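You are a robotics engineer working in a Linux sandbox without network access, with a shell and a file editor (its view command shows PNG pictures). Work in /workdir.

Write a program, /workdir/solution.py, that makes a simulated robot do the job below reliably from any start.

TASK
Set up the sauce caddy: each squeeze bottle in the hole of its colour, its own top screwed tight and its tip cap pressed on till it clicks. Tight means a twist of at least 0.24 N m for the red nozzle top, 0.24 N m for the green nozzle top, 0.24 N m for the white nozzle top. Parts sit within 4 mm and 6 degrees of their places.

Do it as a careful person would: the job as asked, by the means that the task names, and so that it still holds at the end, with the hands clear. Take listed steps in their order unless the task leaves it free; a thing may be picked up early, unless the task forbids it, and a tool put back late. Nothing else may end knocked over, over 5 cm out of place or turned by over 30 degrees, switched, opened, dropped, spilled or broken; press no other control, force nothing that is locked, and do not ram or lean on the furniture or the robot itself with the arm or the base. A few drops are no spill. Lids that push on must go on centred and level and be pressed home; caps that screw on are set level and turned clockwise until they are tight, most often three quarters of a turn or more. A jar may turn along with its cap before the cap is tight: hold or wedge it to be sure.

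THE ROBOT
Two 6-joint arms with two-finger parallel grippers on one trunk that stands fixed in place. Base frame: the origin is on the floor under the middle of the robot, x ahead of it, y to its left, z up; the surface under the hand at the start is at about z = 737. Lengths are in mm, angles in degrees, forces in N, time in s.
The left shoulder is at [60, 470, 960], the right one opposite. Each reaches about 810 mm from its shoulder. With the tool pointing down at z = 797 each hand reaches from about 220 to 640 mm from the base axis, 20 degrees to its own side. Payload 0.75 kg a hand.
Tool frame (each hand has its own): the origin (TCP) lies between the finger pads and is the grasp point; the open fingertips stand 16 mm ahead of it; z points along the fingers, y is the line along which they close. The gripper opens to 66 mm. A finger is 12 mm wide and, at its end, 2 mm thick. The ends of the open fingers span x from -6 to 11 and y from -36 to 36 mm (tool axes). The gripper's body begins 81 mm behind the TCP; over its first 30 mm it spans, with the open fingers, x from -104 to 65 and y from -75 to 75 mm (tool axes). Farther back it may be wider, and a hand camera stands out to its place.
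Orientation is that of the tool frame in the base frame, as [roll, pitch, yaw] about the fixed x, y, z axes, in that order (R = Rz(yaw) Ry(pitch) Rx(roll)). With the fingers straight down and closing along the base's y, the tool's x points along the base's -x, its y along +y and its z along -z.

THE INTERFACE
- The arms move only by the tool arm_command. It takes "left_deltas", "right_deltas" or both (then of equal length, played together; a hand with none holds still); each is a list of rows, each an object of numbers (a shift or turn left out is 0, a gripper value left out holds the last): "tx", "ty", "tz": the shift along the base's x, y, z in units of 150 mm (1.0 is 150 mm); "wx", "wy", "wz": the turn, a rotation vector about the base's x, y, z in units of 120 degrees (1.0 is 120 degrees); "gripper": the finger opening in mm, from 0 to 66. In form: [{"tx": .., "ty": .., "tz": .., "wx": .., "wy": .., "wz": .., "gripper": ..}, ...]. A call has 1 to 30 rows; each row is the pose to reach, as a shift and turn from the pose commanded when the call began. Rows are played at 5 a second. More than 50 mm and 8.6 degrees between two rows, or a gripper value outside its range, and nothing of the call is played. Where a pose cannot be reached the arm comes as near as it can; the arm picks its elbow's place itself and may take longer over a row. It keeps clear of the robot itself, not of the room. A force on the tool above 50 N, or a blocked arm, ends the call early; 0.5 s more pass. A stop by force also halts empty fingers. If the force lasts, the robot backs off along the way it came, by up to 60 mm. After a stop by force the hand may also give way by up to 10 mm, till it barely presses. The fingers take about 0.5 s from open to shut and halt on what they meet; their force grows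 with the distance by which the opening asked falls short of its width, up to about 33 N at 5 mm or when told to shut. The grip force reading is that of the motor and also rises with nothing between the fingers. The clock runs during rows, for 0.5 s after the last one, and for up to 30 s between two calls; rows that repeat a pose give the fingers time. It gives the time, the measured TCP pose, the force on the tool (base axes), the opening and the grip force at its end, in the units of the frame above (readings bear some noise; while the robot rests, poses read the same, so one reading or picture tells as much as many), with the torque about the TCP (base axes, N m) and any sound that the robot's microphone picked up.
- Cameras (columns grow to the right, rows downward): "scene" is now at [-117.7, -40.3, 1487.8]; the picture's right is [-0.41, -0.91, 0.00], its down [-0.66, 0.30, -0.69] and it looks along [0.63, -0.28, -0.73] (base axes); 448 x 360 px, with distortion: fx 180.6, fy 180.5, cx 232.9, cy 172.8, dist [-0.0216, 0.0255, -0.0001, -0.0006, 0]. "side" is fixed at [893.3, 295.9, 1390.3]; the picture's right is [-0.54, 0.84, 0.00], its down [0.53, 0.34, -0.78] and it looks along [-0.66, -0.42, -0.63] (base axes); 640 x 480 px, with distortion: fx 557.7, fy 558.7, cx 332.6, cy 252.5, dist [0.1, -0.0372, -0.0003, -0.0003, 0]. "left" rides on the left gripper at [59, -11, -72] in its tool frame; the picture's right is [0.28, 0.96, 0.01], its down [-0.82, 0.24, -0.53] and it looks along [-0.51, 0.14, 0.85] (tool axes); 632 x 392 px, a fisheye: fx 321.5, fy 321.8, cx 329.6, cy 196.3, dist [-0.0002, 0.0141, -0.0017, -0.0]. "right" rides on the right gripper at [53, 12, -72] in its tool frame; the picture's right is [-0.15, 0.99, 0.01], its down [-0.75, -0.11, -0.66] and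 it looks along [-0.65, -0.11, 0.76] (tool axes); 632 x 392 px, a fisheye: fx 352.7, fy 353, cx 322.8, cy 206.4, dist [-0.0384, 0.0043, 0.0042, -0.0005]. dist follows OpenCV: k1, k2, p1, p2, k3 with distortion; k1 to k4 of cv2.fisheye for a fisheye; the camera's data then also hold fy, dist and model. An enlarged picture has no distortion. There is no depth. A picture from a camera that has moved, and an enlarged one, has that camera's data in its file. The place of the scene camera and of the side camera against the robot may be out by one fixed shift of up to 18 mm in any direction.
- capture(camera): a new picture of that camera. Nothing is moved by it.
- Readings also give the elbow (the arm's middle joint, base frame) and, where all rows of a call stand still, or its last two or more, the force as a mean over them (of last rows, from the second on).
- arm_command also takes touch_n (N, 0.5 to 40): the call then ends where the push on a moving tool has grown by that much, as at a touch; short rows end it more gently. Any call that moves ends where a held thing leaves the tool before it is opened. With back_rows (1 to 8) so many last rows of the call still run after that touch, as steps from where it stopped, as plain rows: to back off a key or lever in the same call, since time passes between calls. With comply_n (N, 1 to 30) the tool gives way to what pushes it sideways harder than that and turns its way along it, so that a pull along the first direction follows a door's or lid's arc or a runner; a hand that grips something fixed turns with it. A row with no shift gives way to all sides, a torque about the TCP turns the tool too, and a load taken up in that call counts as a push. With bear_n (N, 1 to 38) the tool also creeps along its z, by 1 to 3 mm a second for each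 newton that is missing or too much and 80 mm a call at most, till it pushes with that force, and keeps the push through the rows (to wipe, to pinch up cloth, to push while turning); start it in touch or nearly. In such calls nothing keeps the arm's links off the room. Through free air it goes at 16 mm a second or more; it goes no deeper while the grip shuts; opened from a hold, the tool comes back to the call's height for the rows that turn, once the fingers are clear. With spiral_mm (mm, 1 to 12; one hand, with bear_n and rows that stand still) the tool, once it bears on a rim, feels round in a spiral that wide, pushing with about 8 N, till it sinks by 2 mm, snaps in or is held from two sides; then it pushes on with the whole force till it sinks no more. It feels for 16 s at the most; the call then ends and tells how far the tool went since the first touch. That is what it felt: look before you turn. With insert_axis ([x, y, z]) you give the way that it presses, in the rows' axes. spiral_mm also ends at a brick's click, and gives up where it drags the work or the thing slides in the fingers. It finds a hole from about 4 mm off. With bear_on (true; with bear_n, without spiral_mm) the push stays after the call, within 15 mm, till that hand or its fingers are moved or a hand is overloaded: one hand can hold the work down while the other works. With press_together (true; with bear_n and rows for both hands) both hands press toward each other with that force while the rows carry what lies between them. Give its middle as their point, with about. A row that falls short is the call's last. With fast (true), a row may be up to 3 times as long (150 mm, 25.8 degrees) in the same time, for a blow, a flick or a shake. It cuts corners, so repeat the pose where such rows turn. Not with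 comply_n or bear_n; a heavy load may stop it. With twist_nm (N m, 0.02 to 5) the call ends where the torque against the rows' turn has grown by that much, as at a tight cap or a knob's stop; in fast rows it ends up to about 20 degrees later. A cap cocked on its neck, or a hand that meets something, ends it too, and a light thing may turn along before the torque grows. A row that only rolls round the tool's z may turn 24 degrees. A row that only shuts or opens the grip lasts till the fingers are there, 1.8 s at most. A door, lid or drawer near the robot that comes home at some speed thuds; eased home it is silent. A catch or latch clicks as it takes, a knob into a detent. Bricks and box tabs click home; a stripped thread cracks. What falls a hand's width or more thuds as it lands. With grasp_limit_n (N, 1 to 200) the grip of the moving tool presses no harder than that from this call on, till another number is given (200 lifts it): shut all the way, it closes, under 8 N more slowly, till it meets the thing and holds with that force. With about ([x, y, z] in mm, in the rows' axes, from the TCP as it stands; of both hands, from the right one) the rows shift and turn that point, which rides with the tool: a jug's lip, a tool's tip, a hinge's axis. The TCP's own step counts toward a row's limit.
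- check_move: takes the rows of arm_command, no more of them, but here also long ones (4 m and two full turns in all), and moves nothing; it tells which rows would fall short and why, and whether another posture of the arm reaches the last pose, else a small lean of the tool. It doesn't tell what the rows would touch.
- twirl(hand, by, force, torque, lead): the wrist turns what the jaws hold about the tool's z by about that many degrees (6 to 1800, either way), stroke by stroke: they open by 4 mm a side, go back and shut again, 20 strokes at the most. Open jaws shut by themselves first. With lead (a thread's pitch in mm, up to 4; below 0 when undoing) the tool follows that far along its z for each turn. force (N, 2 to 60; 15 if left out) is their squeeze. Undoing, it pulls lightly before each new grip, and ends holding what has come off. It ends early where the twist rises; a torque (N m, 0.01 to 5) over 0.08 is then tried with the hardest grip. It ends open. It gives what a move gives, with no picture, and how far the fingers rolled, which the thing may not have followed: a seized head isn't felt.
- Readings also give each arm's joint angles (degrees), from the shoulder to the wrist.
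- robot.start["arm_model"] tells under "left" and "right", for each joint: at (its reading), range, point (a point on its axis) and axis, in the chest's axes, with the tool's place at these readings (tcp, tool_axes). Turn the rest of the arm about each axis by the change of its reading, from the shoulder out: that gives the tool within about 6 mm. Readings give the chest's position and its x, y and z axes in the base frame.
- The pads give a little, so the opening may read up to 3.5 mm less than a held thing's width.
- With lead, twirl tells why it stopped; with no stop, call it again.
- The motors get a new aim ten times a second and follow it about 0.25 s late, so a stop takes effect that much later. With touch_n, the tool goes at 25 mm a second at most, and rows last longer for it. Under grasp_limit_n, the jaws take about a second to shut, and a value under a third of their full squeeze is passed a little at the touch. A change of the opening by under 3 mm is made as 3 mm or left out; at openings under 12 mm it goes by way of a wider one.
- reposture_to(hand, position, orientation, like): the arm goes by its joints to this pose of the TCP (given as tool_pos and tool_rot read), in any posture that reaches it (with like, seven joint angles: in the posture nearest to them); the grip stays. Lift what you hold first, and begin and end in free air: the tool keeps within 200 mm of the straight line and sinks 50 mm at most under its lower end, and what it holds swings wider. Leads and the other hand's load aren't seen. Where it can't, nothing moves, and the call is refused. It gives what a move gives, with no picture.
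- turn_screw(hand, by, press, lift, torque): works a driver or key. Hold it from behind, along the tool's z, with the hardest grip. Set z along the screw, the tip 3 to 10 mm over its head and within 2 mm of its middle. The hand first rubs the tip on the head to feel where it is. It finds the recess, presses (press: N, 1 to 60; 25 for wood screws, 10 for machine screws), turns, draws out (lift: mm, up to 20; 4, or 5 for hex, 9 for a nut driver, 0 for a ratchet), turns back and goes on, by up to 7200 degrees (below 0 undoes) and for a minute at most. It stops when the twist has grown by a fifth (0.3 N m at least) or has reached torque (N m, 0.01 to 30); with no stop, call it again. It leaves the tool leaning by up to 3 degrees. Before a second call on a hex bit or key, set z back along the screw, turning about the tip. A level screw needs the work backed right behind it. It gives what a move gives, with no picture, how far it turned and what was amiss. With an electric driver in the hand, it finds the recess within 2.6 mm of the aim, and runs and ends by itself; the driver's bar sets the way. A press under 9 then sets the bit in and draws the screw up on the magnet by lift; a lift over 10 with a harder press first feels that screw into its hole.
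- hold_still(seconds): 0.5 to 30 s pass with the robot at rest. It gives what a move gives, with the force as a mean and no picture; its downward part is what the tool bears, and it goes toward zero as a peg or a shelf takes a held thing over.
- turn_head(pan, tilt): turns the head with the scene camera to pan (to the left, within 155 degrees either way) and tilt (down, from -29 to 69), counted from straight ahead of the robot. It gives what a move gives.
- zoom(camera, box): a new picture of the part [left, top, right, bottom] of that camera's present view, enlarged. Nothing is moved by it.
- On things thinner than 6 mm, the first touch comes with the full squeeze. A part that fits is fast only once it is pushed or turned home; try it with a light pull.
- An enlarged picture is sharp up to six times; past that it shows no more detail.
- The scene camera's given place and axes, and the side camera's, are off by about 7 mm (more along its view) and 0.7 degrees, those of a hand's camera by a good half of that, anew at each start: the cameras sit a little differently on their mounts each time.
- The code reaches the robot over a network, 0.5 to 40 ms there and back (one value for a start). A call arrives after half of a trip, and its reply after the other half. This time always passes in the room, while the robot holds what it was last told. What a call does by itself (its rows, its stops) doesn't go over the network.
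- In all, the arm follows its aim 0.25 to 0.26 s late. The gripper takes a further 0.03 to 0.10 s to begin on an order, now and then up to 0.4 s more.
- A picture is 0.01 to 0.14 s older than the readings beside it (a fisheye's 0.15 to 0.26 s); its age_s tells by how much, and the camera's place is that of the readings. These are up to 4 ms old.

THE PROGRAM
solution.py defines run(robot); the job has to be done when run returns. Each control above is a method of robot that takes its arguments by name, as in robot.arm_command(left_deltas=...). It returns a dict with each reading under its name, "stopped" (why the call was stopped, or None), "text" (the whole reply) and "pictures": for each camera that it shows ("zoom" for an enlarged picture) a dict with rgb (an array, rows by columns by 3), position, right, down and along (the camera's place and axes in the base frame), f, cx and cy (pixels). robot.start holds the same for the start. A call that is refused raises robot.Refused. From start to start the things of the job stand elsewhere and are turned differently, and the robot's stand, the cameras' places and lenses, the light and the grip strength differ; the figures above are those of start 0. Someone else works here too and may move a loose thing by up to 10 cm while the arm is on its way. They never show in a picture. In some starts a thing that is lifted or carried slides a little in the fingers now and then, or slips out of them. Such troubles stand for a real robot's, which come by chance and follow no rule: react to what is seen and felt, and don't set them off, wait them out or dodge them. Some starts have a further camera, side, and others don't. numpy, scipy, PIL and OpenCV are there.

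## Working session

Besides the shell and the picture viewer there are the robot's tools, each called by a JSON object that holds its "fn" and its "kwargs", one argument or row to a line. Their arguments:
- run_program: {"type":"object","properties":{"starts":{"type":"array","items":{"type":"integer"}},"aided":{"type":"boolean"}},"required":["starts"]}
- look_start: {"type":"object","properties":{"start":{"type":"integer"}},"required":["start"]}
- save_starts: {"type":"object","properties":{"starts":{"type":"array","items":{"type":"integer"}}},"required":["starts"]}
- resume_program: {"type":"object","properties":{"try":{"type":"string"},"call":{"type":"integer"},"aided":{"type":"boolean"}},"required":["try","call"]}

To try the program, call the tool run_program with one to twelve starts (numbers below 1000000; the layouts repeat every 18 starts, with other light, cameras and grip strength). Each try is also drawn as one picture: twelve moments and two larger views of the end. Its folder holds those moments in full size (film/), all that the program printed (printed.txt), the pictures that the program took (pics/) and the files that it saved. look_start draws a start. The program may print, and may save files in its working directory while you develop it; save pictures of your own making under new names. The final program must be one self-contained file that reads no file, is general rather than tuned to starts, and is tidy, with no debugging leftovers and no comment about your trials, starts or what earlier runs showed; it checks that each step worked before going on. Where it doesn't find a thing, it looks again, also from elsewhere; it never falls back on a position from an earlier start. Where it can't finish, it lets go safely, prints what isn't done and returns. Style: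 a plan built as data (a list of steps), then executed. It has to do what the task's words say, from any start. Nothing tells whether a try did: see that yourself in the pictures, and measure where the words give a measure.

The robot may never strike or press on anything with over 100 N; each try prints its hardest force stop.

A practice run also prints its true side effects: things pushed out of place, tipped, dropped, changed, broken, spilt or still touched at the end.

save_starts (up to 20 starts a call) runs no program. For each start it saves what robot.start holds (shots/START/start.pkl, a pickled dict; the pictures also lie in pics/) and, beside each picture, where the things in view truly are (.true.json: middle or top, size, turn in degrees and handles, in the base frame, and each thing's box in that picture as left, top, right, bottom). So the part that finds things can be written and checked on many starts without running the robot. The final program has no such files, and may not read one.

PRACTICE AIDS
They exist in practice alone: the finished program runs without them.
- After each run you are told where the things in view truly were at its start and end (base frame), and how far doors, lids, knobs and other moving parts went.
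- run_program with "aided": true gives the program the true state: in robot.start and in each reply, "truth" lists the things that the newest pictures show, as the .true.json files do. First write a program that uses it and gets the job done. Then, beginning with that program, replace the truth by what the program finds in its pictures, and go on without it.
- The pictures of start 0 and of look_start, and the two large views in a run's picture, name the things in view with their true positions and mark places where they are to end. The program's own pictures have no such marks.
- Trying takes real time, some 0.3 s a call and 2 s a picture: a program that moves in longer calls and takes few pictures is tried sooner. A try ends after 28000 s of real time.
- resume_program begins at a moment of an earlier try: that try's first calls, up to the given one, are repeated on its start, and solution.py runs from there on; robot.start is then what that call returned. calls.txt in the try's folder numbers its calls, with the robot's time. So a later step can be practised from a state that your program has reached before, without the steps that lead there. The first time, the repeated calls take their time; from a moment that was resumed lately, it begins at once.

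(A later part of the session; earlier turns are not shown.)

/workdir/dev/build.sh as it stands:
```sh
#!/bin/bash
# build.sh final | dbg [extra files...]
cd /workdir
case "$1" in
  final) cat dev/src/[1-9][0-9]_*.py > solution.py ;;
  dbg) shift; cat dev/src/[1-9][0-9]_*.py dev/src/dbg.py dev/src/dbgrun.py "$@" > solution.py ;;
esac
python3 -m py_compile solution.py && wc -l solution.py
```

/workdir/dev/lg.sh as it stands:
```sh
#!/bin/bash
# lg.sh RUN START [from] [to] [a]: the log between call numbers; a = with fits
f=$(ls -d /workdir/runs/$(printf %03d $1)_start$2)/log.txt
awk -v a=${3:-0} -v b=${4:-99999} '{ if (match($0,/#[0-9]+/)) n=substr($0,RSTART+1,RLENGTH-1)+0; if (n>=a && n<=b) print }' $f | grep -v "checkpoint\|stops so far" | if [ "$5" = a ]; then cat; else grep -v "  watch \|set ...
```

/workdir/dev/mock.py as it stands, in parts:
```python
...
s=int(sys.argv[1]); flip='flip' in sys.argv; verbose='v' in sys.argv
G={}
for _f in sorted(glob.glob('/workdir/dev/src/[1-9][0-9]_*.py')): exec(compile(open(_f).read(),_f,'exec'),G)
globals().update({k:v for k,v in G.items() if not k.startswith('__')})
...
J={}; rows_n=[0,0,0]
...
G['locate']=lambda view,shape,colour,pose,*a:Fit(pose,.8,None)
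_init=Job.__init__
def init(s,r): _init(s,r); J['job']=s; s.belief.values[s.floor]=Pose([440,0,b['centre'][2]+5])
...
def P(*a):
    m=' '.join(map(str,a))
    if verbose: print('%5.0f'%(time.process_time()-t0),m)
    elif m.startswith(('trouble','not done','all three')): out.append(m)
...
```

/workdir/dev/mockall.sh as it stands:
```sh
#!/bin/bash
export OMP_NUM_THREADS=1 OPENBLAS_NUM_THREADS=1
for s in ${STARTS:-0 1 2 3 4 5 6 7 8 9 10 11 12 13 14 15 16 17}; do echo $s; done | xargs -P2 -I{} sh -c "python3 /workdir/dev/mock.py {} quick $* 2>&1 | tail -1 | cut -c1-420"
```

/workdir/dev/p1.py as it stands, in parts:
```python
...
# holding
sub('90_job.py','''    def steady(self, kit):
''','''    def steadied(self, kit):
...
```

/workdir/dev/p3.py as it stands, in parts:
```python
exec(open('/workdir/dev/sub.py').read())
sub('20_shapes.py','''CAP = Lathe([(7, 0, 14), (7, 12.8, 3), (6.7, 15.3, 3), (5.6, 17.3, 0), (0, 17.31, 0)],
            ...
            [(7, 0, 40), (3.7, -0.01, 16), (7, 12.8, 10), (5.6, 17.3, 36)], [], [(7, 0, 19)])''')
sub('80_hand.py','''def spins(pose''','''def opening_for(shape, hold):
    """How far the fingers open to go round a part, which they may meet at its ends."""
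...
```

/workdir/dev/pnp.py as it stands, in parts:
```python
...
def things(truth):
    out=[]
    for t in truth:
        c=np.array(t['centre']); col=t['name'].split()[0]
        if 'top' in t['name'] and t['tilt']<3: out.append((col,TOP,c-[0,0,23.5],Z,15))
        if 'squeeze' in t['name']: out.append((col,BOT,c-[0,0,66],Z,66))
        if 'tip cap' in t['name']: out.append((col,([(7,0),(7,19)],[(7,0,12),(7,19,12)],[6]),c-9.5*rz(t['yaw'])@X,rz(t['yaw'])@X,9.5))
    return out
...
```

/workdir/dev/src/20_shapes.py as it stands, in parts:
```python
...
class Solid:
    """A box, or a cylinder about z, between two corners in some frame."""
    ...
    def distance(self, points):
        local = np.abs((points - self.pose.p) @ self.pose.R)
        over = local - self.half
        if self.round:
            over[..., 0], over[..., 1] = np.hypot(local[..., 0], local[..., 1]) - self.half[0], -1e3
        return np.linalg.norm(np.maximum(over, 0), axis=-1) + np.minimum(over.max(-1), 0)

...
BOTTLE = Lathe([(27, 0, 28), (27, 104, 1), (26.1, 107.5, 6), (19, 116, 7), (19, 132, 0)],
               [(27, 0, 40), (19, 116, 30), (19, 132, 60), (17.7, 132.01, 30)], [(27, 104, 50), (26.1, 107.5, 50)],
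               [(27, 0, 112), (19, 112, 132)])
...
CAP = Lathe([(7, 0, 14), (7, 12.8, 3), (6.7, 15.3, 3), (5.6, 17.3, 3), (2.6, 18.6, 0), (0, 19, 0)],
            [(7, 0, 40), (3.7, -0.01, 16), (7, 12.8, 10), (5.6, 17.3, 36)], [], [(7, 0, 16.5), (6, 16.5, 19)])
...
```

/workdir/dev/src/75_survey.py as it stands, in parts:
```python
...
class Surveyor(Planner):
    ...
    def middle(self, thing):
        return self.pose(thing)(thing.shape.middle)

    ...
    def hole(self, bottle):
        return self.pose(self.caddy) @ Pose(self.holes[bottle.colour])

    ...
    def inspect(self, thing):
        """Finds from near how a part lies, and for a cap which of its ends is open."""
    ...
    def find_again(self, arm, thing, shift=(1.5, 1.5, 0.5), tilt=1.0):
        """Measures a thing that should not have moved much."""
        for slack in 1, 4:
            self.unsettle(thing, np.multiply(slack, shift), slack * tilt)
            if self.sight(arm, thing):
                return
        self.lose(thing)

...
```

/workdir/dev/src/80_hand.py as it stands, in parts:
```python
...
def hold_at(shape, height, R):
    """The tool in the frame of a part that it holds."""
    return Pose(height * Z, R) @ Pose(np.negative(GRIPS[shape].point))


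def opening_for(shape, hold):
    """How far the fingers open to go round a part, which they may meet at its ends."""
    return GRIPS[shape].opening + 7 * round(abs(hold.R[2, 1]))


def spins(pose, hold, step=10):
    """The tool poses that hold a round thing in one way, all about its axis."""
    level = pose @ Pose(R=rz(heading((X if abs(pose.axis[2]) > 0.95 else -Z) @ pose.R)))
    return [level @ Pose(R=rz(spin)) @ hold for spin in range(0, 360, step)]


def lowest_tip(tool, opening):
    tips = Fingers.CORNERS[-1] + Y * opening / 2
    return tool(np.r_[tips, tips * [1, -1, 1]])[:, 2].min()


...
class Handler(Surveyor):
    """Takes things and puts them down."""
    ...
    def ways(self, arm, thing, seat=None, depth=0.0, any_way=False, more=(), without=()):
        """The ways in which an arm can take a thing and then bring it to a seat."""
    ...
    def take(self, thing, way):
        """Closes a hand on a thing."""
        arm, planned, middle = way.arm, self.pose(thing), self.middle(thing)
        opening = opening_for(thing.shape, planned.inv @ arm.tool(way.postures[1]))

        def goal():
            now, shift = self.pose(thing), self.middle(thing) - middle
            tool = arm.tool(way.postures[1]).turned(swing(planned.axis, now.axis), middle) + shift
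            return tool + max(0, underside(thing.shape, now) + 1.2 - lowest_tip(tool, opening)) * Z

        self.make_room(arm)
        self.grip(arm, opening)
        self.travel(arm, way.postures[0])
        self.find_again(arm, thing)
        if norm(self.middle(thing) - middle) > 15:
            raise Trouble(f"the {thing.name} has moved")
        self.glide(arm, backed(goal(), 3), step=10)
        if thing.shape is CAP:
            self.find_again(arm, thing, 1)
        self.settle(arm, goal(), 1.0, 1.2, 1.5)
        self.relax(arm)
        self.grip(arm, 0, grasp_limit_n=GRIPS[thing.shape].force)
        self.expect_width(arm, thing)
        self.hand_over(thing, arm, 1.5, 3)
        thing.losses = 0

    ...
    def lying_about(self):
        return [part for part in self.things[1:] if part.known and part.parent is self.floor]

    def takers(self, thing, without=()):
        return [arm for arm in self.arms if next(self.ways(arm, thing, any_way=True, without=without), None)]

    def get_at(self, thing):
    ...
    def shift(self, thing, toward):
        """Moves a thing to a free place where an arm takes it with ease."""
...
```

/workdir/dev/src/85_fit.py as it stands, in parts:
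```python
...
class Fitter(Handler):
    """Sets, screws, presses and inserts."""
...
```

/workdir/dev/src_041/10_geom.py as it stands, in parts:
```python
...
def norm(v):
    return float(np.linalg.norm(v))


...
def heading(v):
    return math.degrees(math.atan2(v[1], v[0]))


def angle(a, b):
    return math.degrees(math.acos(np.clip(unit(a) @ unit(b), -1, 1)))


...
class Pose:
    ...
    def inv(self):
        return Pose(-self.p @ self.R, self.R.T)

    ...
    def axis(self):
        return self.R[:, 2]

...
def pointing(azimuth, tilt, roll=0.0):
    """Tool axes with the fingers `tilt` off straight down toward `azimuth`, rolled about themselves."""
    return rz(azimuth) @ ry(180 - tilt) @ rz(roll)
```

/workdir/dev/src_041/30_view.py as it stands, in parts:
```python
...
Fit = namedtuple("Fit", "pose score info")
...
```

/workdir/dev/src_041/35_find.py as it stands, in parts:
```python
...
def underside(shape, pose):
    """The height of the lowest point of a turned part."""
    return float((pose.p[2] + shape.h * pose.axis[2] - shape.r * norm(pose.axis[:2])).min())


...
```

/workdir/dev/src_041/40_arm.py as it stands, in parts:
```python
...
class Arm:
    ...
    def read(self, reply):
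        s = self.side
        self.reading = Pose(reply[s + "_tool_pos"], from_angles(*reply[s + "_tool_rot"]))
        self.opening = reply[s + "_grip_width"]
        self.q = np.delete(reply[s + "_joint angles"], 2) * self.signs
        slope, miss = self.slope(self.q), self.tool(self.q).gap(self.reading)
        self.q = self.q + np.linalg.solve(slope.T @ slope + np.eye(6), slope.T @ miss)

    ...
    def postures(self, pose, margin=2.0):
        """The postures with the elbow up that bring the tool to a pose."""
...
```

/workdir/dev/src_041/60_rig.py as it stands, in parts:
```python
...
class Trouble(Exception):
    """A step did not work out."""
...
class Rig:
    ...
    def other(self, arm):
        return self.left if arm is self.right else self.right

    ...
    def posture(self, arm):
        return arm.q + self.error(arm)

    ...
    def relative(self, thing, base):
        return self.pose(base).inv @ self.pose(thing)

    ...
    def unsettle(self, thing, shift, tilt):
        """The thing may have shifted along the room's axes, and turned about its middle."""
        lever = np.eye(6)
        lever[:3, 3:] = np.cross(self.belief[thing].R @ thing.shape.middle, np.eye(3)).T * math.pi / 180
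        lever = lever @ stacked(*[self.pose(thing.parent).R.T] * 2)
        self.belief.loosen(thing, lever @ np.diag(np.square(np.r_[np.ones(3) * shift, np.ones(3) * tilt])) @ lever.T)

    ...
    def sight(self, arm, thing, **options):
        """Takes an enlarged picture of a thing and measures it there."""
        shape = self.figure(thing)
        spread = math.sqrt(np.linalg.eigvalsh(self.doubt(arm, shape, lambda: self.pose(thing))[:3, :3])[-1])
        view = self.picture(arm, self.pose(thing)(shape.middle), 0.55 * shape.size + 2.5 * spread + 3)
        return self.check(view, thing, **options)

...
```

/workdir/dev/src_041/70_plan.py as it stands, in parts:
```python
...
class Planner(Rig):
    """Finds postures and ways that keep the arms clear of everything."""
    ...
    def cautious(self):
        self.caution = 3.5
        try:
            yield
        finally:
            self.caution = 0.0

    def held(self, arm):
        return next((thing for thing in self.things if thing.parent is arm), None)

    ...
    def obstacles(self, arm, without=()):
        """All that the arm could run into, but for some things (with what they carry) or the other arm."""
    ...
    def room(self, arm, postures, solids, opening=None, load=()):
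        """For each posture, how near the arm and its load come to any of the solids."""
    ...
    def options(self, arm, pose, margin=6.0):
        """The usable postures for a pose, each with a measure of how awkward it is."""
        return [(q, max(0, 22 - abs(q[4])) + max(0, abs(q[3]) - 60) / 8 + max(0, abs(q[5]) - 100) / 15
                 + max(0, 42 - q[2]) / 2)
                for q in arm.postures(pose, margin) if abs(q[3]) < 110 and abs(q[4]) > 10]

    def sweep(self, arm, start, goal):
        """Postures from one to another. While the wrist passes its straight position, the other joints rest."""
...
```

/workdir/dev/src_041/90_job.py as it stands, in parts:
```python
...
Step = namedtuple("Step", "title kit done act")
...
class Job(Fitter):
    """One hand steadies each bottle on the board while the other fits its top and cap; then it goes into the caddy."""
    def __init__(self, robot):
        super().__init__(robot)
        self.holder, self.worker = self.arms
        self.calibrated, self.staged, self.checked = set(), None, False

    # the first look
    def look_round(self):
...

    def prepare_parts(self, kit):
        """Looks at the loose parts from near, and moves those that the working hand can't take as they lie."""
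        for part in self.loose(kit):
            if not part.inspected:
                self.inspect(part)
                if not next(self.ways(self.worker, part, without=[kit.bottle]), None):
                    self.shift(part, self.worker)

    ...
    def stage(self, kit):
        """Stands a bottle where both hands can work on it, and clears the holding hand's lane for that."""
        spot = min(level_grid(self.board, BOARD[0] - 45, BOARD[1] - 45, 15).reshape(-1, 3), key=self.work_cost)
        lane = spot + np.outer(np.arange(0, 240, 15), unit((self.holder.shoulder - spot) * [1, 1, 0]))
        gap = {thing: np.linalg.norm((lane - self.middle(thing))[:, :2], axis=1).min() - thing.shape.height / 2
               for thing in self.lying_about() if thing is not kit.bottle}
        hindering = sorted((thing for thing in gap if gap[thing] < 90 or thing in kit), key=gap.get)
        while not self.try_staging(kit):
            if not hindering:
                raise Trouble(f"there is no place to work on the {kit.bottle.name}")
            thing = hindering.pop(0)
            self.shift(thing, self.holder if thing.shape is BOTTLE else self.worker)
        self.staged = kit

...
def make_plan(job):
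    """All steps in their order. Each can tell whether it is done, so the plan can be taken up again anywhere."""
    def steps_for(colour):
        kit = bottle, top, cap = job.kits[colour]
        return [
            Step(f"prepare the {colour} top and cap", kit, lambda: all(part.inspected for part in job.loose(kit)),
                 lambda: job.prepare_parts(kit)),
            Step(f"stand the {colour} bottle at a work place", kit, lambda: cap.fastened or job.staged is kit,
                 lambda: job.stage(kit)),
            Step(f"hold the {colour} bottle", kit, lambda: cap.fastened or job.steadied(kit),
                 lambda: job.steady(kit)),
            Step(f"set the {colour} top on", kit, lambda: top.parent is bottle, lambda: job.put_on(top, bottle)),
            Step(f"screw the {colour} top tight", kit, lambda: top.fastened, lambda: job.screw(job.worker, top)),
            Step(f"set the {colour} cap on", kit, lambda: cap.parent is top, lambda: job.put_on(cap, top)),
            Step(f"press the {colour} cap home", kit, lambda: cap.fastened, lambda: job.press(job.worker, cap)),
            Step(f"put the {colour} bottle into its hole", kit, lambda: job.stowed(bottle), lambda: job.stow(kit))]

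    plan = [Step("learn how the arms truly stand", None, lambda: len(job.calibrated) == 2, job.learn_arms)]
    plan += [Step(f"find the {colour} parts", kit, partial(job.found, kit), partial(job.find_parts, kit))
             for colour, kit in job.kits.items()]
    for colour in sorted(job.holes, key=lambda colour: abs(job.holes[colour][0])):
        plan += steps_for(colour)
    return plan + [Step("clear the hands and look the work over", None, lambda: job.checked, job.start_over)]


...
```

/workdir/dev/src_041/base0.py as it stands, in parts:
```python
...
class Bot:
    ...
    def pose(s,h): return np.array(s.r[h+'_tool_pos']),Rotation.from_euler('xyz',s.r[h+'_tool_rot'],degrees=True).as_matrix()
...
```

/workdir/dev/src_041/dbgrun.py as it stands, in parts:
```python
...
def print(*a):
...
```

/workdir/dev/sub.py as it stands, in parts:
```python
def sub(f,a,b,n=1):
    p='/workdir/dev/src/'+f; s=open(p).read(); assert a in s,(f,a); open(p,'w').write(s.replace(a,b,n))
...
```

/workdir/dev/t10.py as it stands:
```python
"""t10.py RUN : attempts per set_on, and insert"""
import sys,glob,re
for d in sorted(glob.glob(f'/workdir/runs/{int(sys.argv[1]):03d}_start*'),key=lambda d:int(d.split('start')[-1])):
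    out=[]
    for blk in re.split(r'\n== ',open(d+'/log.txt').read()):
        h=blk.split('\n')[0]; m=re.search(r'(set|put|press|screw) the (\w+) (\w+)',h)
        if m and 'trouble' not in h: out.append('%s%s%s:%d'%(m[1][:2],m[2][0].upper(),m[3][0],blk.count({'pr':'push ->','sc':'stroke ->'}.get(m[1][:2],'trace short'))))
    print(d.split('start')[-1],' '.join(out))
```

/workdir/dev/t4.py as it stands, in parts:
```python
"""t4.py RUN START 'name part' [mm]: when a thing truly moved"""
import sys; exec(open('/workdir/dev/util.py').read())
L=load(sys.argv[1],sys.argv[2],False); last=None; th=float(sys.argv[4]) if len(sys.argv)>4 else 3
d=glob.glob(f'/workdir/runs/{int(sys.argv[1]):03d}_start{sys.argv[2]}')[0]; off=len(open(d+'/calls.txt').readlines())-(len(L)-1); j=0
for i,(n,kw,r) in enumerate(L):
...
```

```bash
cd /workdir && python3 - <<'EOF'
exec(open('/workdir/dev/sub.py').read())
sub('80_hand.py','''        if thing.shape is CAP:
            self.find_again(arm, thing, 1)
''','''        if thing.shape is CAP:
            self.unsettle(thing, 1, 1)
            self.sight(arm, thing)
''')
EOF
export OMP_NUM_THREADS=1 OPENBLAS_NUM_THREADS=1; (timeout 500 python3 dev/mock.py 139 v > /tmp/a.txt 2>&1 &); timeout 500 python3 dev/mock.py 140 v > /tmp/b.txt 2>&1; sleep 5; for f in a b; do head -1 /tmp/$f.txt | sed 's/array//g; s/  */ /g'; tail -14 /tmp/$f.txt | cut -c1-150; done
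```

```text
{'wooden sauce caddy': ([535., -32.]), 'red squeeze bottle': ([444., 395.]), 'green squeeze bottle': ([386., -1.]), 'white squeeze bottle': ([538., 372.]), 'red nozzle top': ([ 371., -267.]), 'red tip cap': ([ 375., -164.]), 'green nozzle top': ([ 303., -248.]), 'white nozzle top': ([ 510., -323.]), 'white tip cap': ([ 579., -215.]), 'yellow drying board': ([484., 17.]), 'green tip cap': ([ 426., -362.])} -100.14893989270402 -15.332466638092594
         let_go red cap at [356. -72. 899.] q[ 56.  28. 134.   6. -72.  -2.]
   28 press the red cap home
   28 put the red bottle into its hole
         let_go red bottle at [356. -72. 743.] q[-49.  55.  91.  47. -61. -24.]
         take red bottle left c9 q[-73.  55.  52.  42.  66. -88.] tilt 40
         let_go red bottle at [580.  38. 748.] q[-38.  51.  59. -10.  32.  14.]
   32 prepare the white top and cap
         shift white cap
   33 trouble: neither hand can get at the white cap
   33 stand the white bottle at a work place
         shift white cap
   74 trouble: neither hand can get at the white cap
   74 not done: stand the white bottle at a work place; hold the white bottle; set the white top on; screw the white top tight; set the white cap on; 
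139  cpu 74s robot 611s calls [344, 8] | 
{'wooden sauce caddy': ([520., 28.]), 'red squeeze bottle': ([517., 374.]), 'green squeeze bottle': ([313., 86.]), 'white squeeze bottle': ([286., 358.]), 'red nozzle top': ([430., -83.]), 'red tip cap': ([ 561., -269.]), 'green nozzle top': ([ 461., -260.]), 'green tip cap': ([ 513., -352.]), 'white nozzle top': ([ 667., -315.]), 'white tip cap': ([602., -82.]), 'yellow drying board': ([460., 28.])} -77.75749851114027 -9.965299144312132
         let_go red cap at [371. -82. 896.] q[ 52.  29. 134.   2. -73.  -1.]
   44 press the red cap home
   44 put the red bottle into its hole
         let_go red bottle at [371. -82. 740.] q[-48.  57.  86.  49. -59. -27.]
         take red bottle left c8 q[-72.  60.  43.  41.  68. -84.] tilt 40
         let_go red bottle at [527. 111. 745.] q[-42.  36.  89.  38.  23. -54.]
   50 prepare the white top and cap
         shift white cap
   51 trouble: neither hand can get at the white cap
   51 stand the white bottle at a work place
         shift white cap
   75 trouble: neither hand can get at the white cap
   75 not done: stand the white bottle at a work place; hold the white bottle; set the white top on; screw the white top tight; set the white cap on; 
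140  cpu 75s robot 628s calls [357, 8] | 
```

```bash
cd /workdir && cat > /tmp/hook.py <<'EOF'
def learn(s):
    s.calibrated=set(s.arms); s.look_round(); t=s.kits['white'].cap
    print('cap in caddy frame',s.relative(t,s.caddy)(CAP.middle),'axis',heading(s.relative(t,s.caddy).axis),'dist',[norm((s.middle(t)-a.shoulder)[:2]) for a in s.arms])
    print('takers now',[a.side for a in s.takers(t)],'without caddy',[a.side for a in s.takers(t,[s.caddy])],'without others',[a.side for a in s.takers(t,s.things[1:])])
    arm=s.right; solids=s.obstacles(arm,[*s.things[1:],*s.arms]); res=[]
    for tilt in range(0,181,10):
      for roll in (0,180,90,-90):
        if roll%180 and tilt!=90: continue
        hold=hold_at(CAP,9,pointing(0,tilt,roll))
        for tool in spins(s.pose(t),hold,5):
          for q,aw in s.options(arm,tool):
            op=opening_for(CAP,hold); short=underside(CAP,s.pose(t))+1.2-lowest_tip(tool,op)
            if short<-4*tool.axis[2]: res.append((round(s.room(arm,q,solids,op)[0],1),tilt,roll,round(angle(tool.axis,-Z)),round(short,1),round(aw)))
    print(sorted(res)[::-1][:10]); os._exit(0)
Job.learn_arms=learn
EOF
for s in 139 140; do HOOK=/tmp/hook.py timeout 200 python3 -u dev/mock.py $s; done
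```

```text
cap in caddy frame [147. 118.   7.] axis 48.27652021960414 dist [859.2712581195789, 577.9754149218405]
takers now ['right'] without caddy ['right'] without others ['right']
[(np.float64(4.5), 100, 180, 10, np.float64(1.0), 0), (np.float64(4.4), 90, -90, 20, np.float64(1.8), 0), (np.float64(4.4), 90, -90, 15, np.float64(1.5), 0), (np.float64(4.1), 90, -90, 25, np.float64(2.1), 0), (np.float64(3.9), 100, 180, 11, np.float64(2.3), 0), (np.float64(3.9), 90, -90, 30, np.float64(2.3), 4), (np.float64(3.6), 90, 180, 5, np.float64(1.5), 0), (np.float64(3.4), 90, 180, 10, np.float64(2.8), 0), (np.float64(3.4), 90, 0, 10, np.float64(2.8), 0), (np.float64(3.3), 110, 180, 21, np.float64(2.9), 0)]
cap in caddy frame [113.  78.   7.] axis -62.19198420302141 dist [773.7577567577764, 667.0067434727446]
takers now [] without caddy ['right'] without others []
[(np.float64(-15.4), 60, 180, 30, np.float64(2.3), 0), (np.float64(-20.1), 60, 0, 30, np.float64(3.3), 4), (np.float64(-21.0), 50, 180, 40, np.float64(2.5), 4), (np.float64(-24.4), 50, 0, 40, np.float64(2.1), 10), (np.float64(-26.8), 30, 0, 60, np.float64(1.7), 7)]
```

```bash
cd /workdir && cat > /tmp/hook.py <<'EOF'
_route=Planner.route
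def route(s,arm,goal,*a):
    try: return _route(s,arm,goal,*a)
    except Trouble:
        start,solids,load=s.posture(arm),s.obstacles(arm),s.load(arm)
        path=[start]+s.sweep(arm,start,goal)
        print('ROUTE',arm.side,start,goal,'ends',s.room(arm,[start,goal],solids,load=load),'tcp',arm.tool(start).p,arm.tool(goal).p,'held',s.held(arm) and s.held(arm).name)
        print(s.room(arm,path,solids,load=load)); os._exit(0)
Planner.route=route
EOF
export OMP_NUM_THREADS=1 OPENBLAS_NUM_THREADS=1; (for s in 142 116; do HOOK=/tmp/hook.py timeout 250 python3 -u dev/mock.py $s v | tail -5 | cut -c1-260; done > /tmp/a.txt &) ; for s in 148 103; do HOOK=/tmp/hook.py timeout 250 python3 -u dev/mock.py $s v | tail -5 | cut -c1-260; done; cat /tmp/a.txt; grep -B2 trouble runs/040_start{54,65}/printed.txt
```

```text
   73 put the red bottle into its hole
         let_go red bottle at [322.  -7. 743.] q[-51.  48. 114.  32. -70. -10.]
         take red bottle left c4 q[ -74.   40.   81.   48.   57. -101.] tilt 40
ROUTE left [-46.  42. 124.  35. -75.  -8.] [-78.  34.  82.  45.  63. -99.] ends [21. 15.] tcp [313.  47. 835.] [291.  -7. 893.] held None
[ 21.   6.  -6. -15. -19. -22. -28. -25. -23. -26. -25. -28. -26. -21.  -9.  -7. -18. -18. -16. -11.  -6.  -1.   2.   6.  15.]
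   81 put the green bottle into its hole
         let_go green bottle at [ 350. -104.  743.] q[-56.  55.  90.  31. -54. -17.]
         take green bottle left c9 q[-54.  54.  53. -41.  55.  75.] tilt 40
ROUTE left [-53.  48. 103.  32. -60. -15.] [-51.  46.  59. -40.  59.  76.] ends [16. 15.] tcp [341. -50. 835.] [361. -75. 893.] held None
[ 16.  -4. -21. -14. -10. -22. -24. -19. -19. -22. -21. -19. -23. -25. -27. -29. -17. -13. -10.   1.   6.  15.]
   33 put the red bottle into its hole
         let_go red bottle at [319. -11. 746.] q[-51.  47. 114.  31. -69. -10.]
         take red bottle left c5 q[ -75.   40.   80.   47.   58. -100.] tilt 40
ROUTE left [-47.  42. 125.  34. -74.  -8.] [-78.  34.  80.  44.  64. -98.] ends [21. 15.] tcp [309.  43. 838.] [287. -11. 896.] held None
[ 21.   6.  -6. -15. -19. -21. -28. -26. -22. -26. -25. -27. -25. -21.  -8.  -6. -17. -18. -15. -10.  -5.  -1.   3.   5.  15.]
         let_go white bottle at [300. -15. 749.] q[-64.  33.  87.   1.  41.  -4.]
   88 hold the white bottle
         take white bottle left c0 q[-49.  47. 112.  44. -70. -14.] tilt 86
ROUTE left [-64.  25.  88.   1.  48.  -4.] [-44.  42. 121.  48. -75. -13.] ends [14. 21.] tcp [292.  -1. 906.] [300.  40. 841.] held None
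[ 14. -11. -16. -10.  -9.  -4. -10.  -8. -11.  -7.  -7.   2.  -6.  -9. -10. -17. -17. -18. -22. -17.   1.  21.]
runs/040_start54/printed.txt-stand the green bottle at a work place
runs/040_start54/printed.txt-hold the green bottle
runs/040_start54/printed.txt:trouble: the green bottle can't be held where it stands
--
runs/040_start65/printed.txt-set the green top on
runs/040_start65/printed.txt-screw the green top tight
runs/040_start65/printed.txt:trouble: the green top can't be turned where it is
```

```bash
cd /workdir && python3 - <<'EOF'
exec(open('/workdir/dev/sub.py').read())
sub('80_hand.py','''    def takers(self, thing, without=()):
        return [arm for arm in self.arms if next(self.ways(arm, thing, any_way=True, without=without), None)]
''','''    def takers(self, thing, without=(), more=()):
        return [arm for arm in self.arms if next(self.ways(arm, thing, any_way=True, more=more, without=without), None)]
''')
sub('90_job.py','''        self.calibrated, self.staged, self.checked = set(), None, False
''','''        self.calibrated, self.freed, self.staged, self.checked = set(), set(), None, False
''')
sub('90_job.py','''    def prepare_parts(self, kit):
''','''    def user(self, part):
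        return self.holder if part.shape is BOTTLE else self.worker

    def free_parts(self, kit):
        """Moves the parts that could no longer be taken once the other bottles stand in the caddy."""
        bottles = [Solid(self.hole(other.bottle), *solid) for other in self.kits.values() if other is not kit
                   for solid in BOTTLE.solids]
        for part in kit:
            if part.parent is self.floor and min(solid.distance(self.middle(part)) for solid in bottles) < 150:
                if part.shape is CAP and not part.inspected:
                    self.inspect(part)
                with self.cautious():
                    free = self.takers(part, self.lying_about(), bottles)
                if not free:
                    self.shift(part, self.user(part))
        self.freed.add(kit)

    def prepare_parts(self, kit):
''')
sub('90_job.py','''            thing = hindering.pop(0)
            self.shift(thing, self.holder if thing.shape is BOTTLE else self.worker)
''','''            thing = hindering.pop(0)
            self.shift(thing, self.user(thing))
''')
sub('90_job.py','''    plan += [Step(f"find the {colour} parts", kit, partial(job.found, kit), partial(job.find_parts, kit))
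             for colour, kit in job.kits.items()]
''','''    for colour, kit in job.kits.items():
        plan.append(Step(f"find the {colour} parts", kit, partial(job.found, kit), partial(job.find_parts, kit)))
    for colour, kit in job.kits.items():
        plan.append(Step(f"get the {colour} parts clear of the caddy", kit, lambda kit=kit: kit in job.freed,
                         partial(job.free_parts, kit)))
''')
EOF
STARTS="139 2 8 14" timeout 560 dev/mockall.sh
```

```text
139  cpu 79s robot 606s calls [344, 8] | shift white cap | trouble: neither hand can get at the white cap | shift white cap | trouble: neither hand can get at the white cap | not done: stand the white bottle at a work place; hold the white bottle; set the white top on; screw the white top tight; set the white cap on; press the white cap home; put the white bottle into its hole
2  cpu 174s robot 937s calls [538, 10] | shift red top | shift green top | shift red bottle | shift green cap | all three bottles stand in the caddy, closed and capped
8  cpu 206s robot 941s calls [536, 10] | shift red top | shift white top | shift red cap | trouble: the left arm finds no clear way | all three bottles stand in the caddy, closed and capped
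14  cpu 140s robot 935s calls [537, 10] | shift white cap | shift white top | shift red top | all three bottles stand in the caddy, closed and capped
```

```bash
cd /workdir && sed -i 's/for solid in bottles) < 150:/for solid in bottles) < 210:/' dev/src/90_job.py && cat > /tmp/hook.py <<'EOF'
_g=Handler.get_at
def get_at(s,t):
    try: return _g(s,t)
    except Trouble:
        print('cap in caddy frame',s.relative(t,s.caddy)(CAP.middle),s.holes)
        for o in s.things: print(o.name,[a.side for a in s.takers(t,[o])])
        f=s.furniture; print(len(f)); s.furniture=f[:2]; print([a.side for a in s.takers(t)])
        os._exit(0)
Handler.get_at=get_at
EOF
HOOK=/tmp/hook.py timeout 250 python3 -u dev/mock.py 139 quick | tail -15 | cut -c1-260; sed -n 1,40p dev/src/40_arm.py
```

```text
cap in caddy frame [147. 118.   7.] {'red': array([-82.,  10.,  51.]), 'green': array([ 0., 10., 51.]), 'white': array([82., 10., 51.])}
caddy ['right']
red bottle []
green bottle []
white bottle []
red top []
green top []
white top []
red cap []
green cap []
white cap []
12
['right']


# ---------------------------------------------------------------- the arms

class Arm:
    """Kinematics and readings of one arm. A posture is six joint angles."""
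    LOW, HIGH = np.array([-175, -104, 2, -175, -105, -175.0]), np.array([175, 70, 178, 175, 126, 175.0])
    SCATTER = np.array([0.05, 0.15, 0.14, 0.11, 0.13, 0.1])  # of where a joint stops
    STIFFNESS = np.array([43, 265, 227, 10, 37, 10.4])  # N m a radian
    UPPER, FORE, HAND = np.array([60, 0, 300.0]), 300.0, 199.7
    UPPER_ARM, FOREARM = ((-35, -45, 0), (90, 45, 330)), ((-30, -34, -30), (30, 34, 300))
    BODY = [((-42, -76, -120), (32, 76, -78)), ((-112, -24, -138), (-42, 24, -92)), ((32, -26, -110), (68, 26, -60)),
            ((-36, -38, -224), (36, 38, -120))]

    def __init__(self, side, start):
        self.side, self.sign = side, 1 if side == "left" else -1
        self.shoulder = np.array([60.0, 470.0 * self.sign, 960.0])
        self.signs = np.array([-self.sign, 1, 1, -self.sign, 1, -self.sign])
        self.lead = np.zeros(6)  # how far each motor's aim is ahead of its joint
        self.read(start)
        self.lens = View(start["pictures"][side])
        self.mount = self.reading.inv @ self.lens.pose

    def read(self, reply):
        s = self.side
        self.reading = Pose(reply[s + "_tool_pos"], from_angles(*reply[s + "_tool_rot"]))
        self.opening = reply[s + "_grip_width"]
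        self.q = np.delete(reply[s + "_joint angles"], 2) * self.signs
        slope, miss = self.slope(self.q), self.tool(self.q).gap(self.reading)
        self.q = self.q + np.linalg.solve(slope.T @ slope + np.eye(6), slope.T @ miss)

    def links(self, q):
        """Places and axes of the upper arm, the forearm and the tool, for one or many postures."""
        q = np.asarray(q, float).T
        upper = rz(q[0]) @ ry(q[1])
        fore = upper @ ry(q[2])
        tool = fore @ rz(q[3]) @ ry(q[4]) @ rz(q[5])
        elbow = self.shoulder + upper @ self.UPPER
        tcp = elbow + self.FORE * fore[..., 2] + self.HAND * tool[..., 2]
        return (self.shoulder + 0 * elbow, upper), (elbow, fore), (tcp, tool)
```

```bash
cd /workdir && cat > /tmp/hook.py <<'EOF'
_t=Handler.takers
def takers(s,t,without=(),more=()):
    r=_t(s,t,without,more); print('takers',t.name,len(without),len(more),s.caution,[a.side for a in r],s.pose(t).axis*100,len(s.furniture))
    if t.name=='white cap':
        for w in s.ways(s.right,t,any_way=True,more=more,without=without): print(w.cost,w.postures[1],s.pose(s.caddy).inv(s.right.tool(w.postures[1])(-100*Z)))
    return r
Handler.takers=takers
_g=Handler.get_at
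def get_at(s,t):
    try: return _g(s,t)
    except Trouble: os._exit(0)
Handler.get_at=get_at
EOF
HOOK=/tmp/hook.py timeout 250 python3 -u dev/mock.py 139 quick | tail -25 | cut -c1-260
```

```text
takers red top 9 4 3.5 ['right'] [  0.   0. 100.] 12
takers red cap 9 4 3.5 ['right'] [100.   0.   0.] 12
takers green bottle 9 4 3.5 ['left', 'right'] [  0.   0. 100.] 12
takers white cap 9 4 3.5 [] [100.   0.   0.] 12
takers white cap 0 0 0.0 [] [100.   0.   0.] 12
takers white cap 1 0 0.0 [] [100.   0.   0.] 12
takers white cap 1 0 0.0 [] [100.   0.   0.] 12
takers white cap 1 0 0.0 [] [100.   0.   0.] 12
```

```bash
cd /workdir && python3 - <<'EOF'
p='/workdir/dev/mock.py'; s=open(p).read()
s=s.replace("_init=Job.__init__","G['find_near']=lambda view,shape,colour,middle,*a:Fit(J['job'].pose(min(J['job'].things[1:],key=lambda t:norm(J['job'].middle(t)-middle))),.8,None)\n_init=Job.__init__")
s=s.replace("sorted(glob.glob('/workdir/dev/src/[1-9][0-9]_*.py'))","sorted(glob.glob(os.environ.get('SRC','/workdir/dev/src')+'/[1-9][0-9]_*.py'))")
open(p,'w').write(s)
EOF
STARTS="139 2" timeout 560 dev/mockall.sh; dev/build.sh dbg runs/041_start73/ck_954.txt
```

```text
139  cpu 51s robot 865s calls [490, 8] | all three bottles stand in the caddy, closed and capped
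2  cpu 107s robot 874s calls [506, 6] | shift red top | shift green top | all three bottles stand in the caddy, closed and capped
2531 solution.py
```

```bash
cd /workdir && cat > dev/e20.py <<'EOF'
_set_on=Fitter.set_on
def set_on(s,*a):
    Fitter.set_on=_set_on; raise Trouble('test')
Fitter.set_on=set_on
_restore=restore
def restore(robot):
    job,=_restore(robot); job.freed=set(job.kits.values()); return job,
EOF
dev/build.sh dbg runs/041_start73/ck_954.txt dev/e20.py; rm -rf /tmp/src_a; cp -r dev/src /tmp/src_a; (SRC=/tmp/src_a STARTS="$(seq 160 239)" nohup dev/mockall.sh > /tmp/synth/b.txt 2>&1 &)
```

```text
2538 solution.py
```

{"fn": "resume_program", "kwargs": {
  "try": "041_start73",
  "call": 954,
  "aided": true
}}

```text
start 73: the program ran to its end; ended at 1771 s after 335 calls; force stops 0; side effects: none; picture: runs/044_start73/film.png
truly, at the start (base frame, mm): wooden sauce caddy middle [532.0, 32.0, 780.0], turned -107.0 degrees; red squeeze bottle middle [445.0, 402.0, 813.0], turned -144.0 degrees; green squeeze bottle middle [620.0, 261.0, 813.0], turned -2.0 degrees; white squeeze bottle middle [370.0, 118.0, 813.0], turned 8.0 degrees; red nozzle top middle [316.0, -344.0, 771.0], turned -127.0 degrees; red tip cap middle [444.0, -285.0, 754.0], turned 13.0 degrees; green nozzle top middle [378.0, -3.0, 771.0], turned -90.0 degrees; green tip cap middle [343.0, -176.0, 754.0], turned 178.0 degrees; white nozzle top middle [621.0, -207.0, 767.0], turned -130.0 degrees; white tip cap middle [505.0, -247.0, 754.0], turned -12.0 degrees; yellow drying board middle [467.0, 31.0, 742.0], turned -93.0 degrees
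truly, at the end (base frame, mm): wooden sauce caddy middle [529.0, 33.0, 780.0], turned -106.0 degrees; red squeeze bottle middle [563.0, 107.0, 821.0], turned -87.0 degrees; green squeeze bottle middle [540.0, 31.0, 821.0], turned -9.0 degrees; white squeeze bottle middle [514.0, -47.0, 821.0], turned -7.0 degrees; red nozzle top middle [563.0, 107.0, 898.0], turned 115.0 degrees; red tip cap middle [563.0, 107.0, 920.0], turned -5.0 degrees; green nozzle top middle [540.0, 31.0, 898.0], turned 113.0 degrees; green tip cap middle [540.0, 31.0, 920.0], turned -111.0 degrees; white nozzle top middle [514.0, -47.0, 898.0], turned 155.0 degrees; white tip cap middle [514.0, -47.0, 920.0], turned -46.0 degrees
#977 t1341 trouble: test
#1289 t1770 not done: []
```

```bash
cd /workdir && dev/lg.sh 44 73 954 1110 | grep -v "^ v.* ok" | cut -c1-140 | head -40; python3 dev/t4.py 44 73 'white nozzle top' 3 | head -14; grep -v "all three" /tmp/synth/b.txt | cut -c1-300; wc -l /tmp/synth/b.txt
```

```text
== #954 t1308 set the white top on
 #954 t1308 take white top right c43 q[32. 50. 80. -59. 26. 84.] tilt 41
 #968 t1331 take -> width 44.4
 #970 t1332 check_hold -> white top slid 3.7 mid [-5.6 0.1 3.2] ax [-0.88 0.01 -0.48] w44.4
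 v177 #976 right white top FAIL 0.78 n115 s5.5 moved [0.1 0.2 -5.5 2.2 -0.3 -0.1] d100 0.4s
 #977 t1341 check_hold -> white top slid 8.3 mid [-1.1 0. 6.2] ax [-0.85 0. -0.52] w44.3
== #977 t1341 trouble: test
 #978 t1341 check_hold -> white top slid 0.5 mid [-1. 0. 6.2] ax [-0.86 -0. -0.52] w44.3
 #984 t1357 let_go white top at [-96.7 -252.5 1.5] lean 0.8 q[12. 34. 144. -57. -60. 2.]
 #996 t1372 check_hold -> white bottle slid 0.4 mid [11. -0.4 5.1] ax [-1. 0.01 -0.07] w52.0
 #996 t1372 let_go white bottle at [-92. -119.9 0.2] lean 0.0 q[-53. 58. 82. 44. -55. -27.]
== #1014 t1391 stand the white bottle at a work place
== #1014 t1391 hold the white bottle
 #1014 t1391 take white bottle left c1 q[-57. 54. 87. 32. -46. -20.] tilt 81
 #1027 t1421 take -> width 51.2
 #1028 t1421 check_hold -> white bottle slid 2.6 mid [9.5 -0.2 5.4] ax [-0.98 0. -0.19] w51.2
== #1028 t1421 set the white top on
 #1028 t1421 take white top right c29 q[37. 25. 118. 0. 36. 7.] tilt 0
 #1040 t1442 take -> width 44.6
 #1042 t1444 check_hold -> white top slid 2.2 mid [2.6 -0.2 -5.3] ax [0. 0. -1.] w44.6
 #1046 t1449 check_hold -> white top slid 0.2 mid [2.6 -0.2 -5.4] ax [0. 0. -1.] w44.6
 #1048 t1452 check_hold -> white top slid 0.1 mid [2.7 -0.2 -5.4] ax [0. 0. -1.] w44.6
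 #1056 t1464 trace short by [-2.3 -2.4 -7.2 -0.9 0.7 -0.3] F [4.3, 4.3, 17.4] 
 #1057 t1464 check_hold -> white top slid 1.5 mid [2.4 -0.2 -5.5] ax [-0.02 0. -1. ] w44.6
 #1057 t1464 sits_on -> False white top [-1.2 -2.9 132.1] lean 0.4 (<129.0)
 #1059 t1466 check_hold -> white top slid 0.3 mid [2.4 -0.2 -5.5] ax [-0.02 0. -1. ] w44.6
 #1065 t1476 trace short by [-2.3 -3. -7.9 -0.9 0.5 -0.2] F [-0.8, -0.7, 11.6] 
 #1066 t1476 check_hold -> white top slid 0.9 mid [2.1 -0.2 -5.5] ax [-0.04 0. -1. ] w44.6
 #1066 t1476 sits_on -> False white top [-1.3 -3.9 132.4] lean 0.3 (<129.0)
 #1068 t1478 check_hold -> white top slid 0.7 mid [2. -0.2 -5.5] ax [-0.05 -0. -1. ] w44.6
 #1073 t1486 trace short by [0.3 1.2 -0.9 0.1 -0.2 0.2] F [3.0, 1.5, 11.7] 
 #1074 t1486 check_hold -> white top slid 0.4 mid [2.1 -0.2 -5.6] ax [-0.04 -0. -1. ] w44.6
 #1074 t1486 sits_on -> True white top [-0.2 1.1 125.4] lean 0.3 (<129.0)
 #1074 t1486 sits_on -> True white top [-0.2 1.1 125.4] lean 0.3 (<126.5)
 #1074 t1486 let_go white top at [-0.2 1.1 125.4] lean 0.3 q[50. 22. 92. 3. 62. -20.]
 #1079 t1490 sits_on -> True white top [-0.3 0.2 126.1] lean 0.3 (<130.0)
== #1079 t1490 screw the white top tight
 #1104 t1522 stroke -> twist 0.10 q5 39 h 123.7
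#954-954 start [] [621.0, -207.0, 767.0] -130.0 19
#968-969 arm_command ['right_deltas'] [621.0, -207.0, 803.0] -130.0 19
#970-971 arm_command ['right_deltas'] [524.0, -184.0, 886.0] -102.0 17
#971-972 reposture_to [] [508.0, -110.0, 923.0] -86.0 7
#972-973 arm_command ['right_deltas'] [347.0, -114.0, 922.0] -59.0 2
#978-979 arm_command ['right_deltas'] [347.0, -114.0, 944.0] -60.0 2
#979-980 arm_command ['right_deltas'] [339.0, -249.0, 796.0] -61.0 5
#982-983 arm_command ['right_deltas'] [343.0, -251.0, 774.0] -61.0 6
#983-984 arm_command ['right_deltas'] [345.0, -249.0, 771.0] -62.0 0
#1040-1041 arm_command ['right_deltas'] [343.0, -247.0, 795.0] -61.0 0
#1042-1043 arm_command ['right_deltas'] [346.0, -118.0, 931.0] -21.0 0
#1046-1047 arm_command ['right_deltas'] [346.0, -118.0, 911.0] -21.0 1
#1049-1050 arm_command ['right_deltas'] [346.0, -119.0, 903.0] -22.0 1
#1050-1051 arm_command ['right_deltas'] [347.0, -119.0, 906.0] -22.0 1
178  cpu 57s robot 678s calls [373, 6] | trouble: the left arm finds no clear way | trouble: [ -2.  -6. -22.  -4.   2.  11.] | shift red bottle | not done: stand the red bottle at a work place; hold the red bottle; set the red top on; screw the red top tight; set the red cap on; press the red cap ho
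183  cpu 34s robot 627s calls [355, 8] | shift green cap | trouble: neither hand can get at the green cap | shift green cap | trouble: neither hand can get at the green cap | shift white bottle | not done: get the green parts clear of the caddy; prepare the green top and cap; stand the green bottle 
36 /tmp/synth/b.txt
```

```bash
cd /workdir && python3 dev/t10.py 41; cat > /tmp/hook.py <<'EOF'
import traceback
def attempt(act):
    try: act(); return True
    except Trouble as t: P('trouble:',t); return False
    except Exception:
        traceback.print_exc(); tb=sys.exc_info()[2]
        while tb.tb_frame.f_code.co_name not in('follow','relax'): tb=tb.tb_next
        L=tb.tb_frame.f_locals; print(np.array(L['aims'])[:6],L['mark']); os._exit(0)
G['attempt']=attempt
EOF
HOOK=/tmp/hook.py timeout 280 python3 -u dev/mock.py 178 v 2>&1| tail -45 | cut -c1-200
```

```text
66 seGt:1 scGt:4 seGc:2 prGc:1 prGc:1 puGb:1 seRt:2 scRt:4 seRc:1 prRc:1 puRb:1 seWt:1 scWt:4 seWc:1 prWc:1 puWb:1
67 seGt:2 scGt:4 seGc:1 prGc:1 puGb:1 seRt:3 scRt:4 seRc:1 prRc:1 puRb:1 seWt:1 scWt:4 seWc:2 prWc:1 puWb:1
68 seGt:1 scGt:4 seGc:1 prGc:1 puGb:1 seRt:1 scRt:4 seRc:1 prRc:1 puRb:1 seWt:0 seWt:3 scWt:4 seWc:1 prWc:1 puWb:1
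69 seGt:0 seGt:1 scGt:4 seGc:1 prGc:1 puGb:0 seRt:1 scRt:4 seRc:1 prRc:1 puRb:2 seWt:4 scWt:4 seWc:1 prWc:1 puWb:1 puGb:0 puGb:1
70 seGt:2 scGt:4 seGc:1 prGc:1 puGb:1 seRt:2 scRt:4 seRc:1 prRc:1 puRb:1 seWt:1 scWt:4 seWc:2 prWc:1 puWb:1
71 seGt:2 scGt:4 seGc:1 prGc:1 puGb:1 seRt:2 scRt:4 seRc:1 prRc:1 puRb:1 puRb:0 puRb:2 seWt:1 scWt:4 seWc:1 prWc:1 puWb:1
72 seGt:1 scGt:4 seGc:2 prGc:1 puGb:1 seRt:1 scRt:4 seRc:1 prRc:1 puRb:1 seWt:0 seWt:1 scWt:4 seWc:1 prWc:1 puWb:1
73 seGt:2 scGt:4 seGc:3 prGc:1 prGc:1 puGb:1 seRt:2 scRt:4 seRc:1 prRc:1 puRb:1 seWt:7
74 seGt:4 scGt:4 seGc:1 prGc:1 puGb:1 seRt:3 scRt:4 seRc:2 prRc:1 puRb:1 seWt:1 scWt:4 seWc:1 prWc:1 puWb:1
75 seGt:2 scGt:4 seGc:1 prGc:1 puGb:1 seRt:1 scRt:4 seRc:1 prRc:1 puRb:1 seWt:2 scWt:4 seWc:1 prWc:1 puWb:1
76 seGt:1 scGt:4 seGc:1 prGc:1 puGb:1 seRt:2 scRt:4 seRc:1 prRc:1 puRb:1 seWt:1 scWt:4 seWc:1 prWc:1 puWb:1
77 seRt:2 scRt:4 seRc:2 prRc:1 puRb:1 seWt:4 scWt:4 seWc:1 prWc:1 puWb:1
         take red bottle left c0 q[-49.  50. 106.  35. -65. -14.] tilt 86
   33 trouble: the left arm finds no clear way
   33 stand the red bottle at a work place
         take red bottle left c1 q[-71.  41.  79.  48.  49.  90.] tilt 40
Traceback (most recent call last):
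  File "<string>", line 3, in attempt
  File "/workdir/dev/src/90_job.py", line 201, in <lambda>
    lambda: job.stage(kit)),
            ~~~~~~~~~^^^^^
  File "/workdir/dev/src/90_job.py", line 117, in stage
    while not self.try_staging(kit):
              ~~~~~~~~~~~~~~~~^^^^^
  File "/workdir/dev/src/90_job.py", line 131, in try_staging
    if self.suits(kit, seat) and self.fetch(bottle, arms, seat):
                                 ~~~~~~~~~~^^^^^^^^^^^^^^^^^^^^
  File "/workdir/dev/src/80_hand.py", line 159, in fetch
    self.take(thing, way)
    ~~~~~~~~~^^^^^^^^^^^^
  File "/workdir/dev/mock.py", line 76, in g
    return f(s,*a,**k)
  File "/workdir/dev/src/80_hand.py", line 110, in take
    self.travel(arm, way.postures[0])
    ~~~~~~~~~~~^^^^^^^^^^^^^^^^^^^^^^
  File "/workdir/dev/src/75_survey.py", line 109, in travel
    super().travel(arm, goal)
    ~~~~~~~~~~~~~~^^^^^^^^^^^
  File "/workdir/dev/src/70_plan.py", line 137, in travel
    if piece and (self.follow(arm, piece)["stopped"] or np.abs(self.posture(arm) - piece[-1]).max() > 20):
                  ~~~~~~~~~~~^^^^^^^^^^^^
  File "/workdir/dev/src/60_rig.py", line 124, in follow
    reply = self.command(arm, [start.gap(pose) for pose in poses[mark:mark + 30]], **options)
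  File "/workdir/dev/src/60_rig.py", line 105, in command
    reply = self.call("arm_command", **{arm.side + "_deltas": rows}, **options)
  File "/workdir/dev/src/60_rig.py", line 91, in call
    reply = getattr(self.robot, control)(**arguments)
  File "/workdir/dev/mock.py", line 33, in arm_command
    assert norm(g[:3])<=50 and (norm(g[3:])<=8.6 or norm(g[:3])<1e-3 and norm(g[3:])<24),g
           ^^^^^^^^^^^^^^^^^^^^^^^^^^^^^^^^^^^^^^^^^^^^^^^^^^^^^^^^^^^^^^^^^^^^^^^^^^^^^
AssertionError: [ -2.  -6. -22.  -4.   2.  11.]
[[ -9. -21.  97.   0. 103.   1.]
 [ -9. -21.  97.   0. 103.   1.]
 [-12. -19.  97.   2. 101.   4.]
 [-14. -17.  96.   3. 100.   8.]
 [-17. -15.  96.   5.  98.  11.]
 [-19. -13.  95.   7.  97.  15.]] 0
```

```bash
cd /workdir && cat > /tmp/hook2.py <<'EOF'
_g=Handler.get_at
def get_at(s,t):
    try: return _g(s,t)
    except Trouble:
        print(t.name,'in caddy frame',s.relative(t,s.caddy)(t.shape.middle),heading(s.relative(t,s.caddy).axis),'board',s.board.inv(s.middle(t)),'dist',[norm((s.middle(t)-a.shoulder)[:2]) for a in s.arms])
        print([(o.name,[a.side for a in s.takers(t,[o])]) for o in s.things if s.takers(t,[o])],[a.side for a in s.takers(t,s.things[1:])])
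        f=s.furniture; print(len(f)); s.furniture=f[:2]; print([a.side for a in s.takers(t)])
        os._exit(0)
Handler.get_at=get_at
EOF
HOOK=/tmp/hook2.py timeout 280 python3 -u dev/mock.py 183 quick 2>&1| tail -5 | cut -c1-200
```

```text
green cap in caddy frame [106.  78.   7.] 134.78026656286136 board [170. 112.   7.] dist [869.452759839093, 620.2230535735092]
[('caddy', ['right'])] []
12
[]
```

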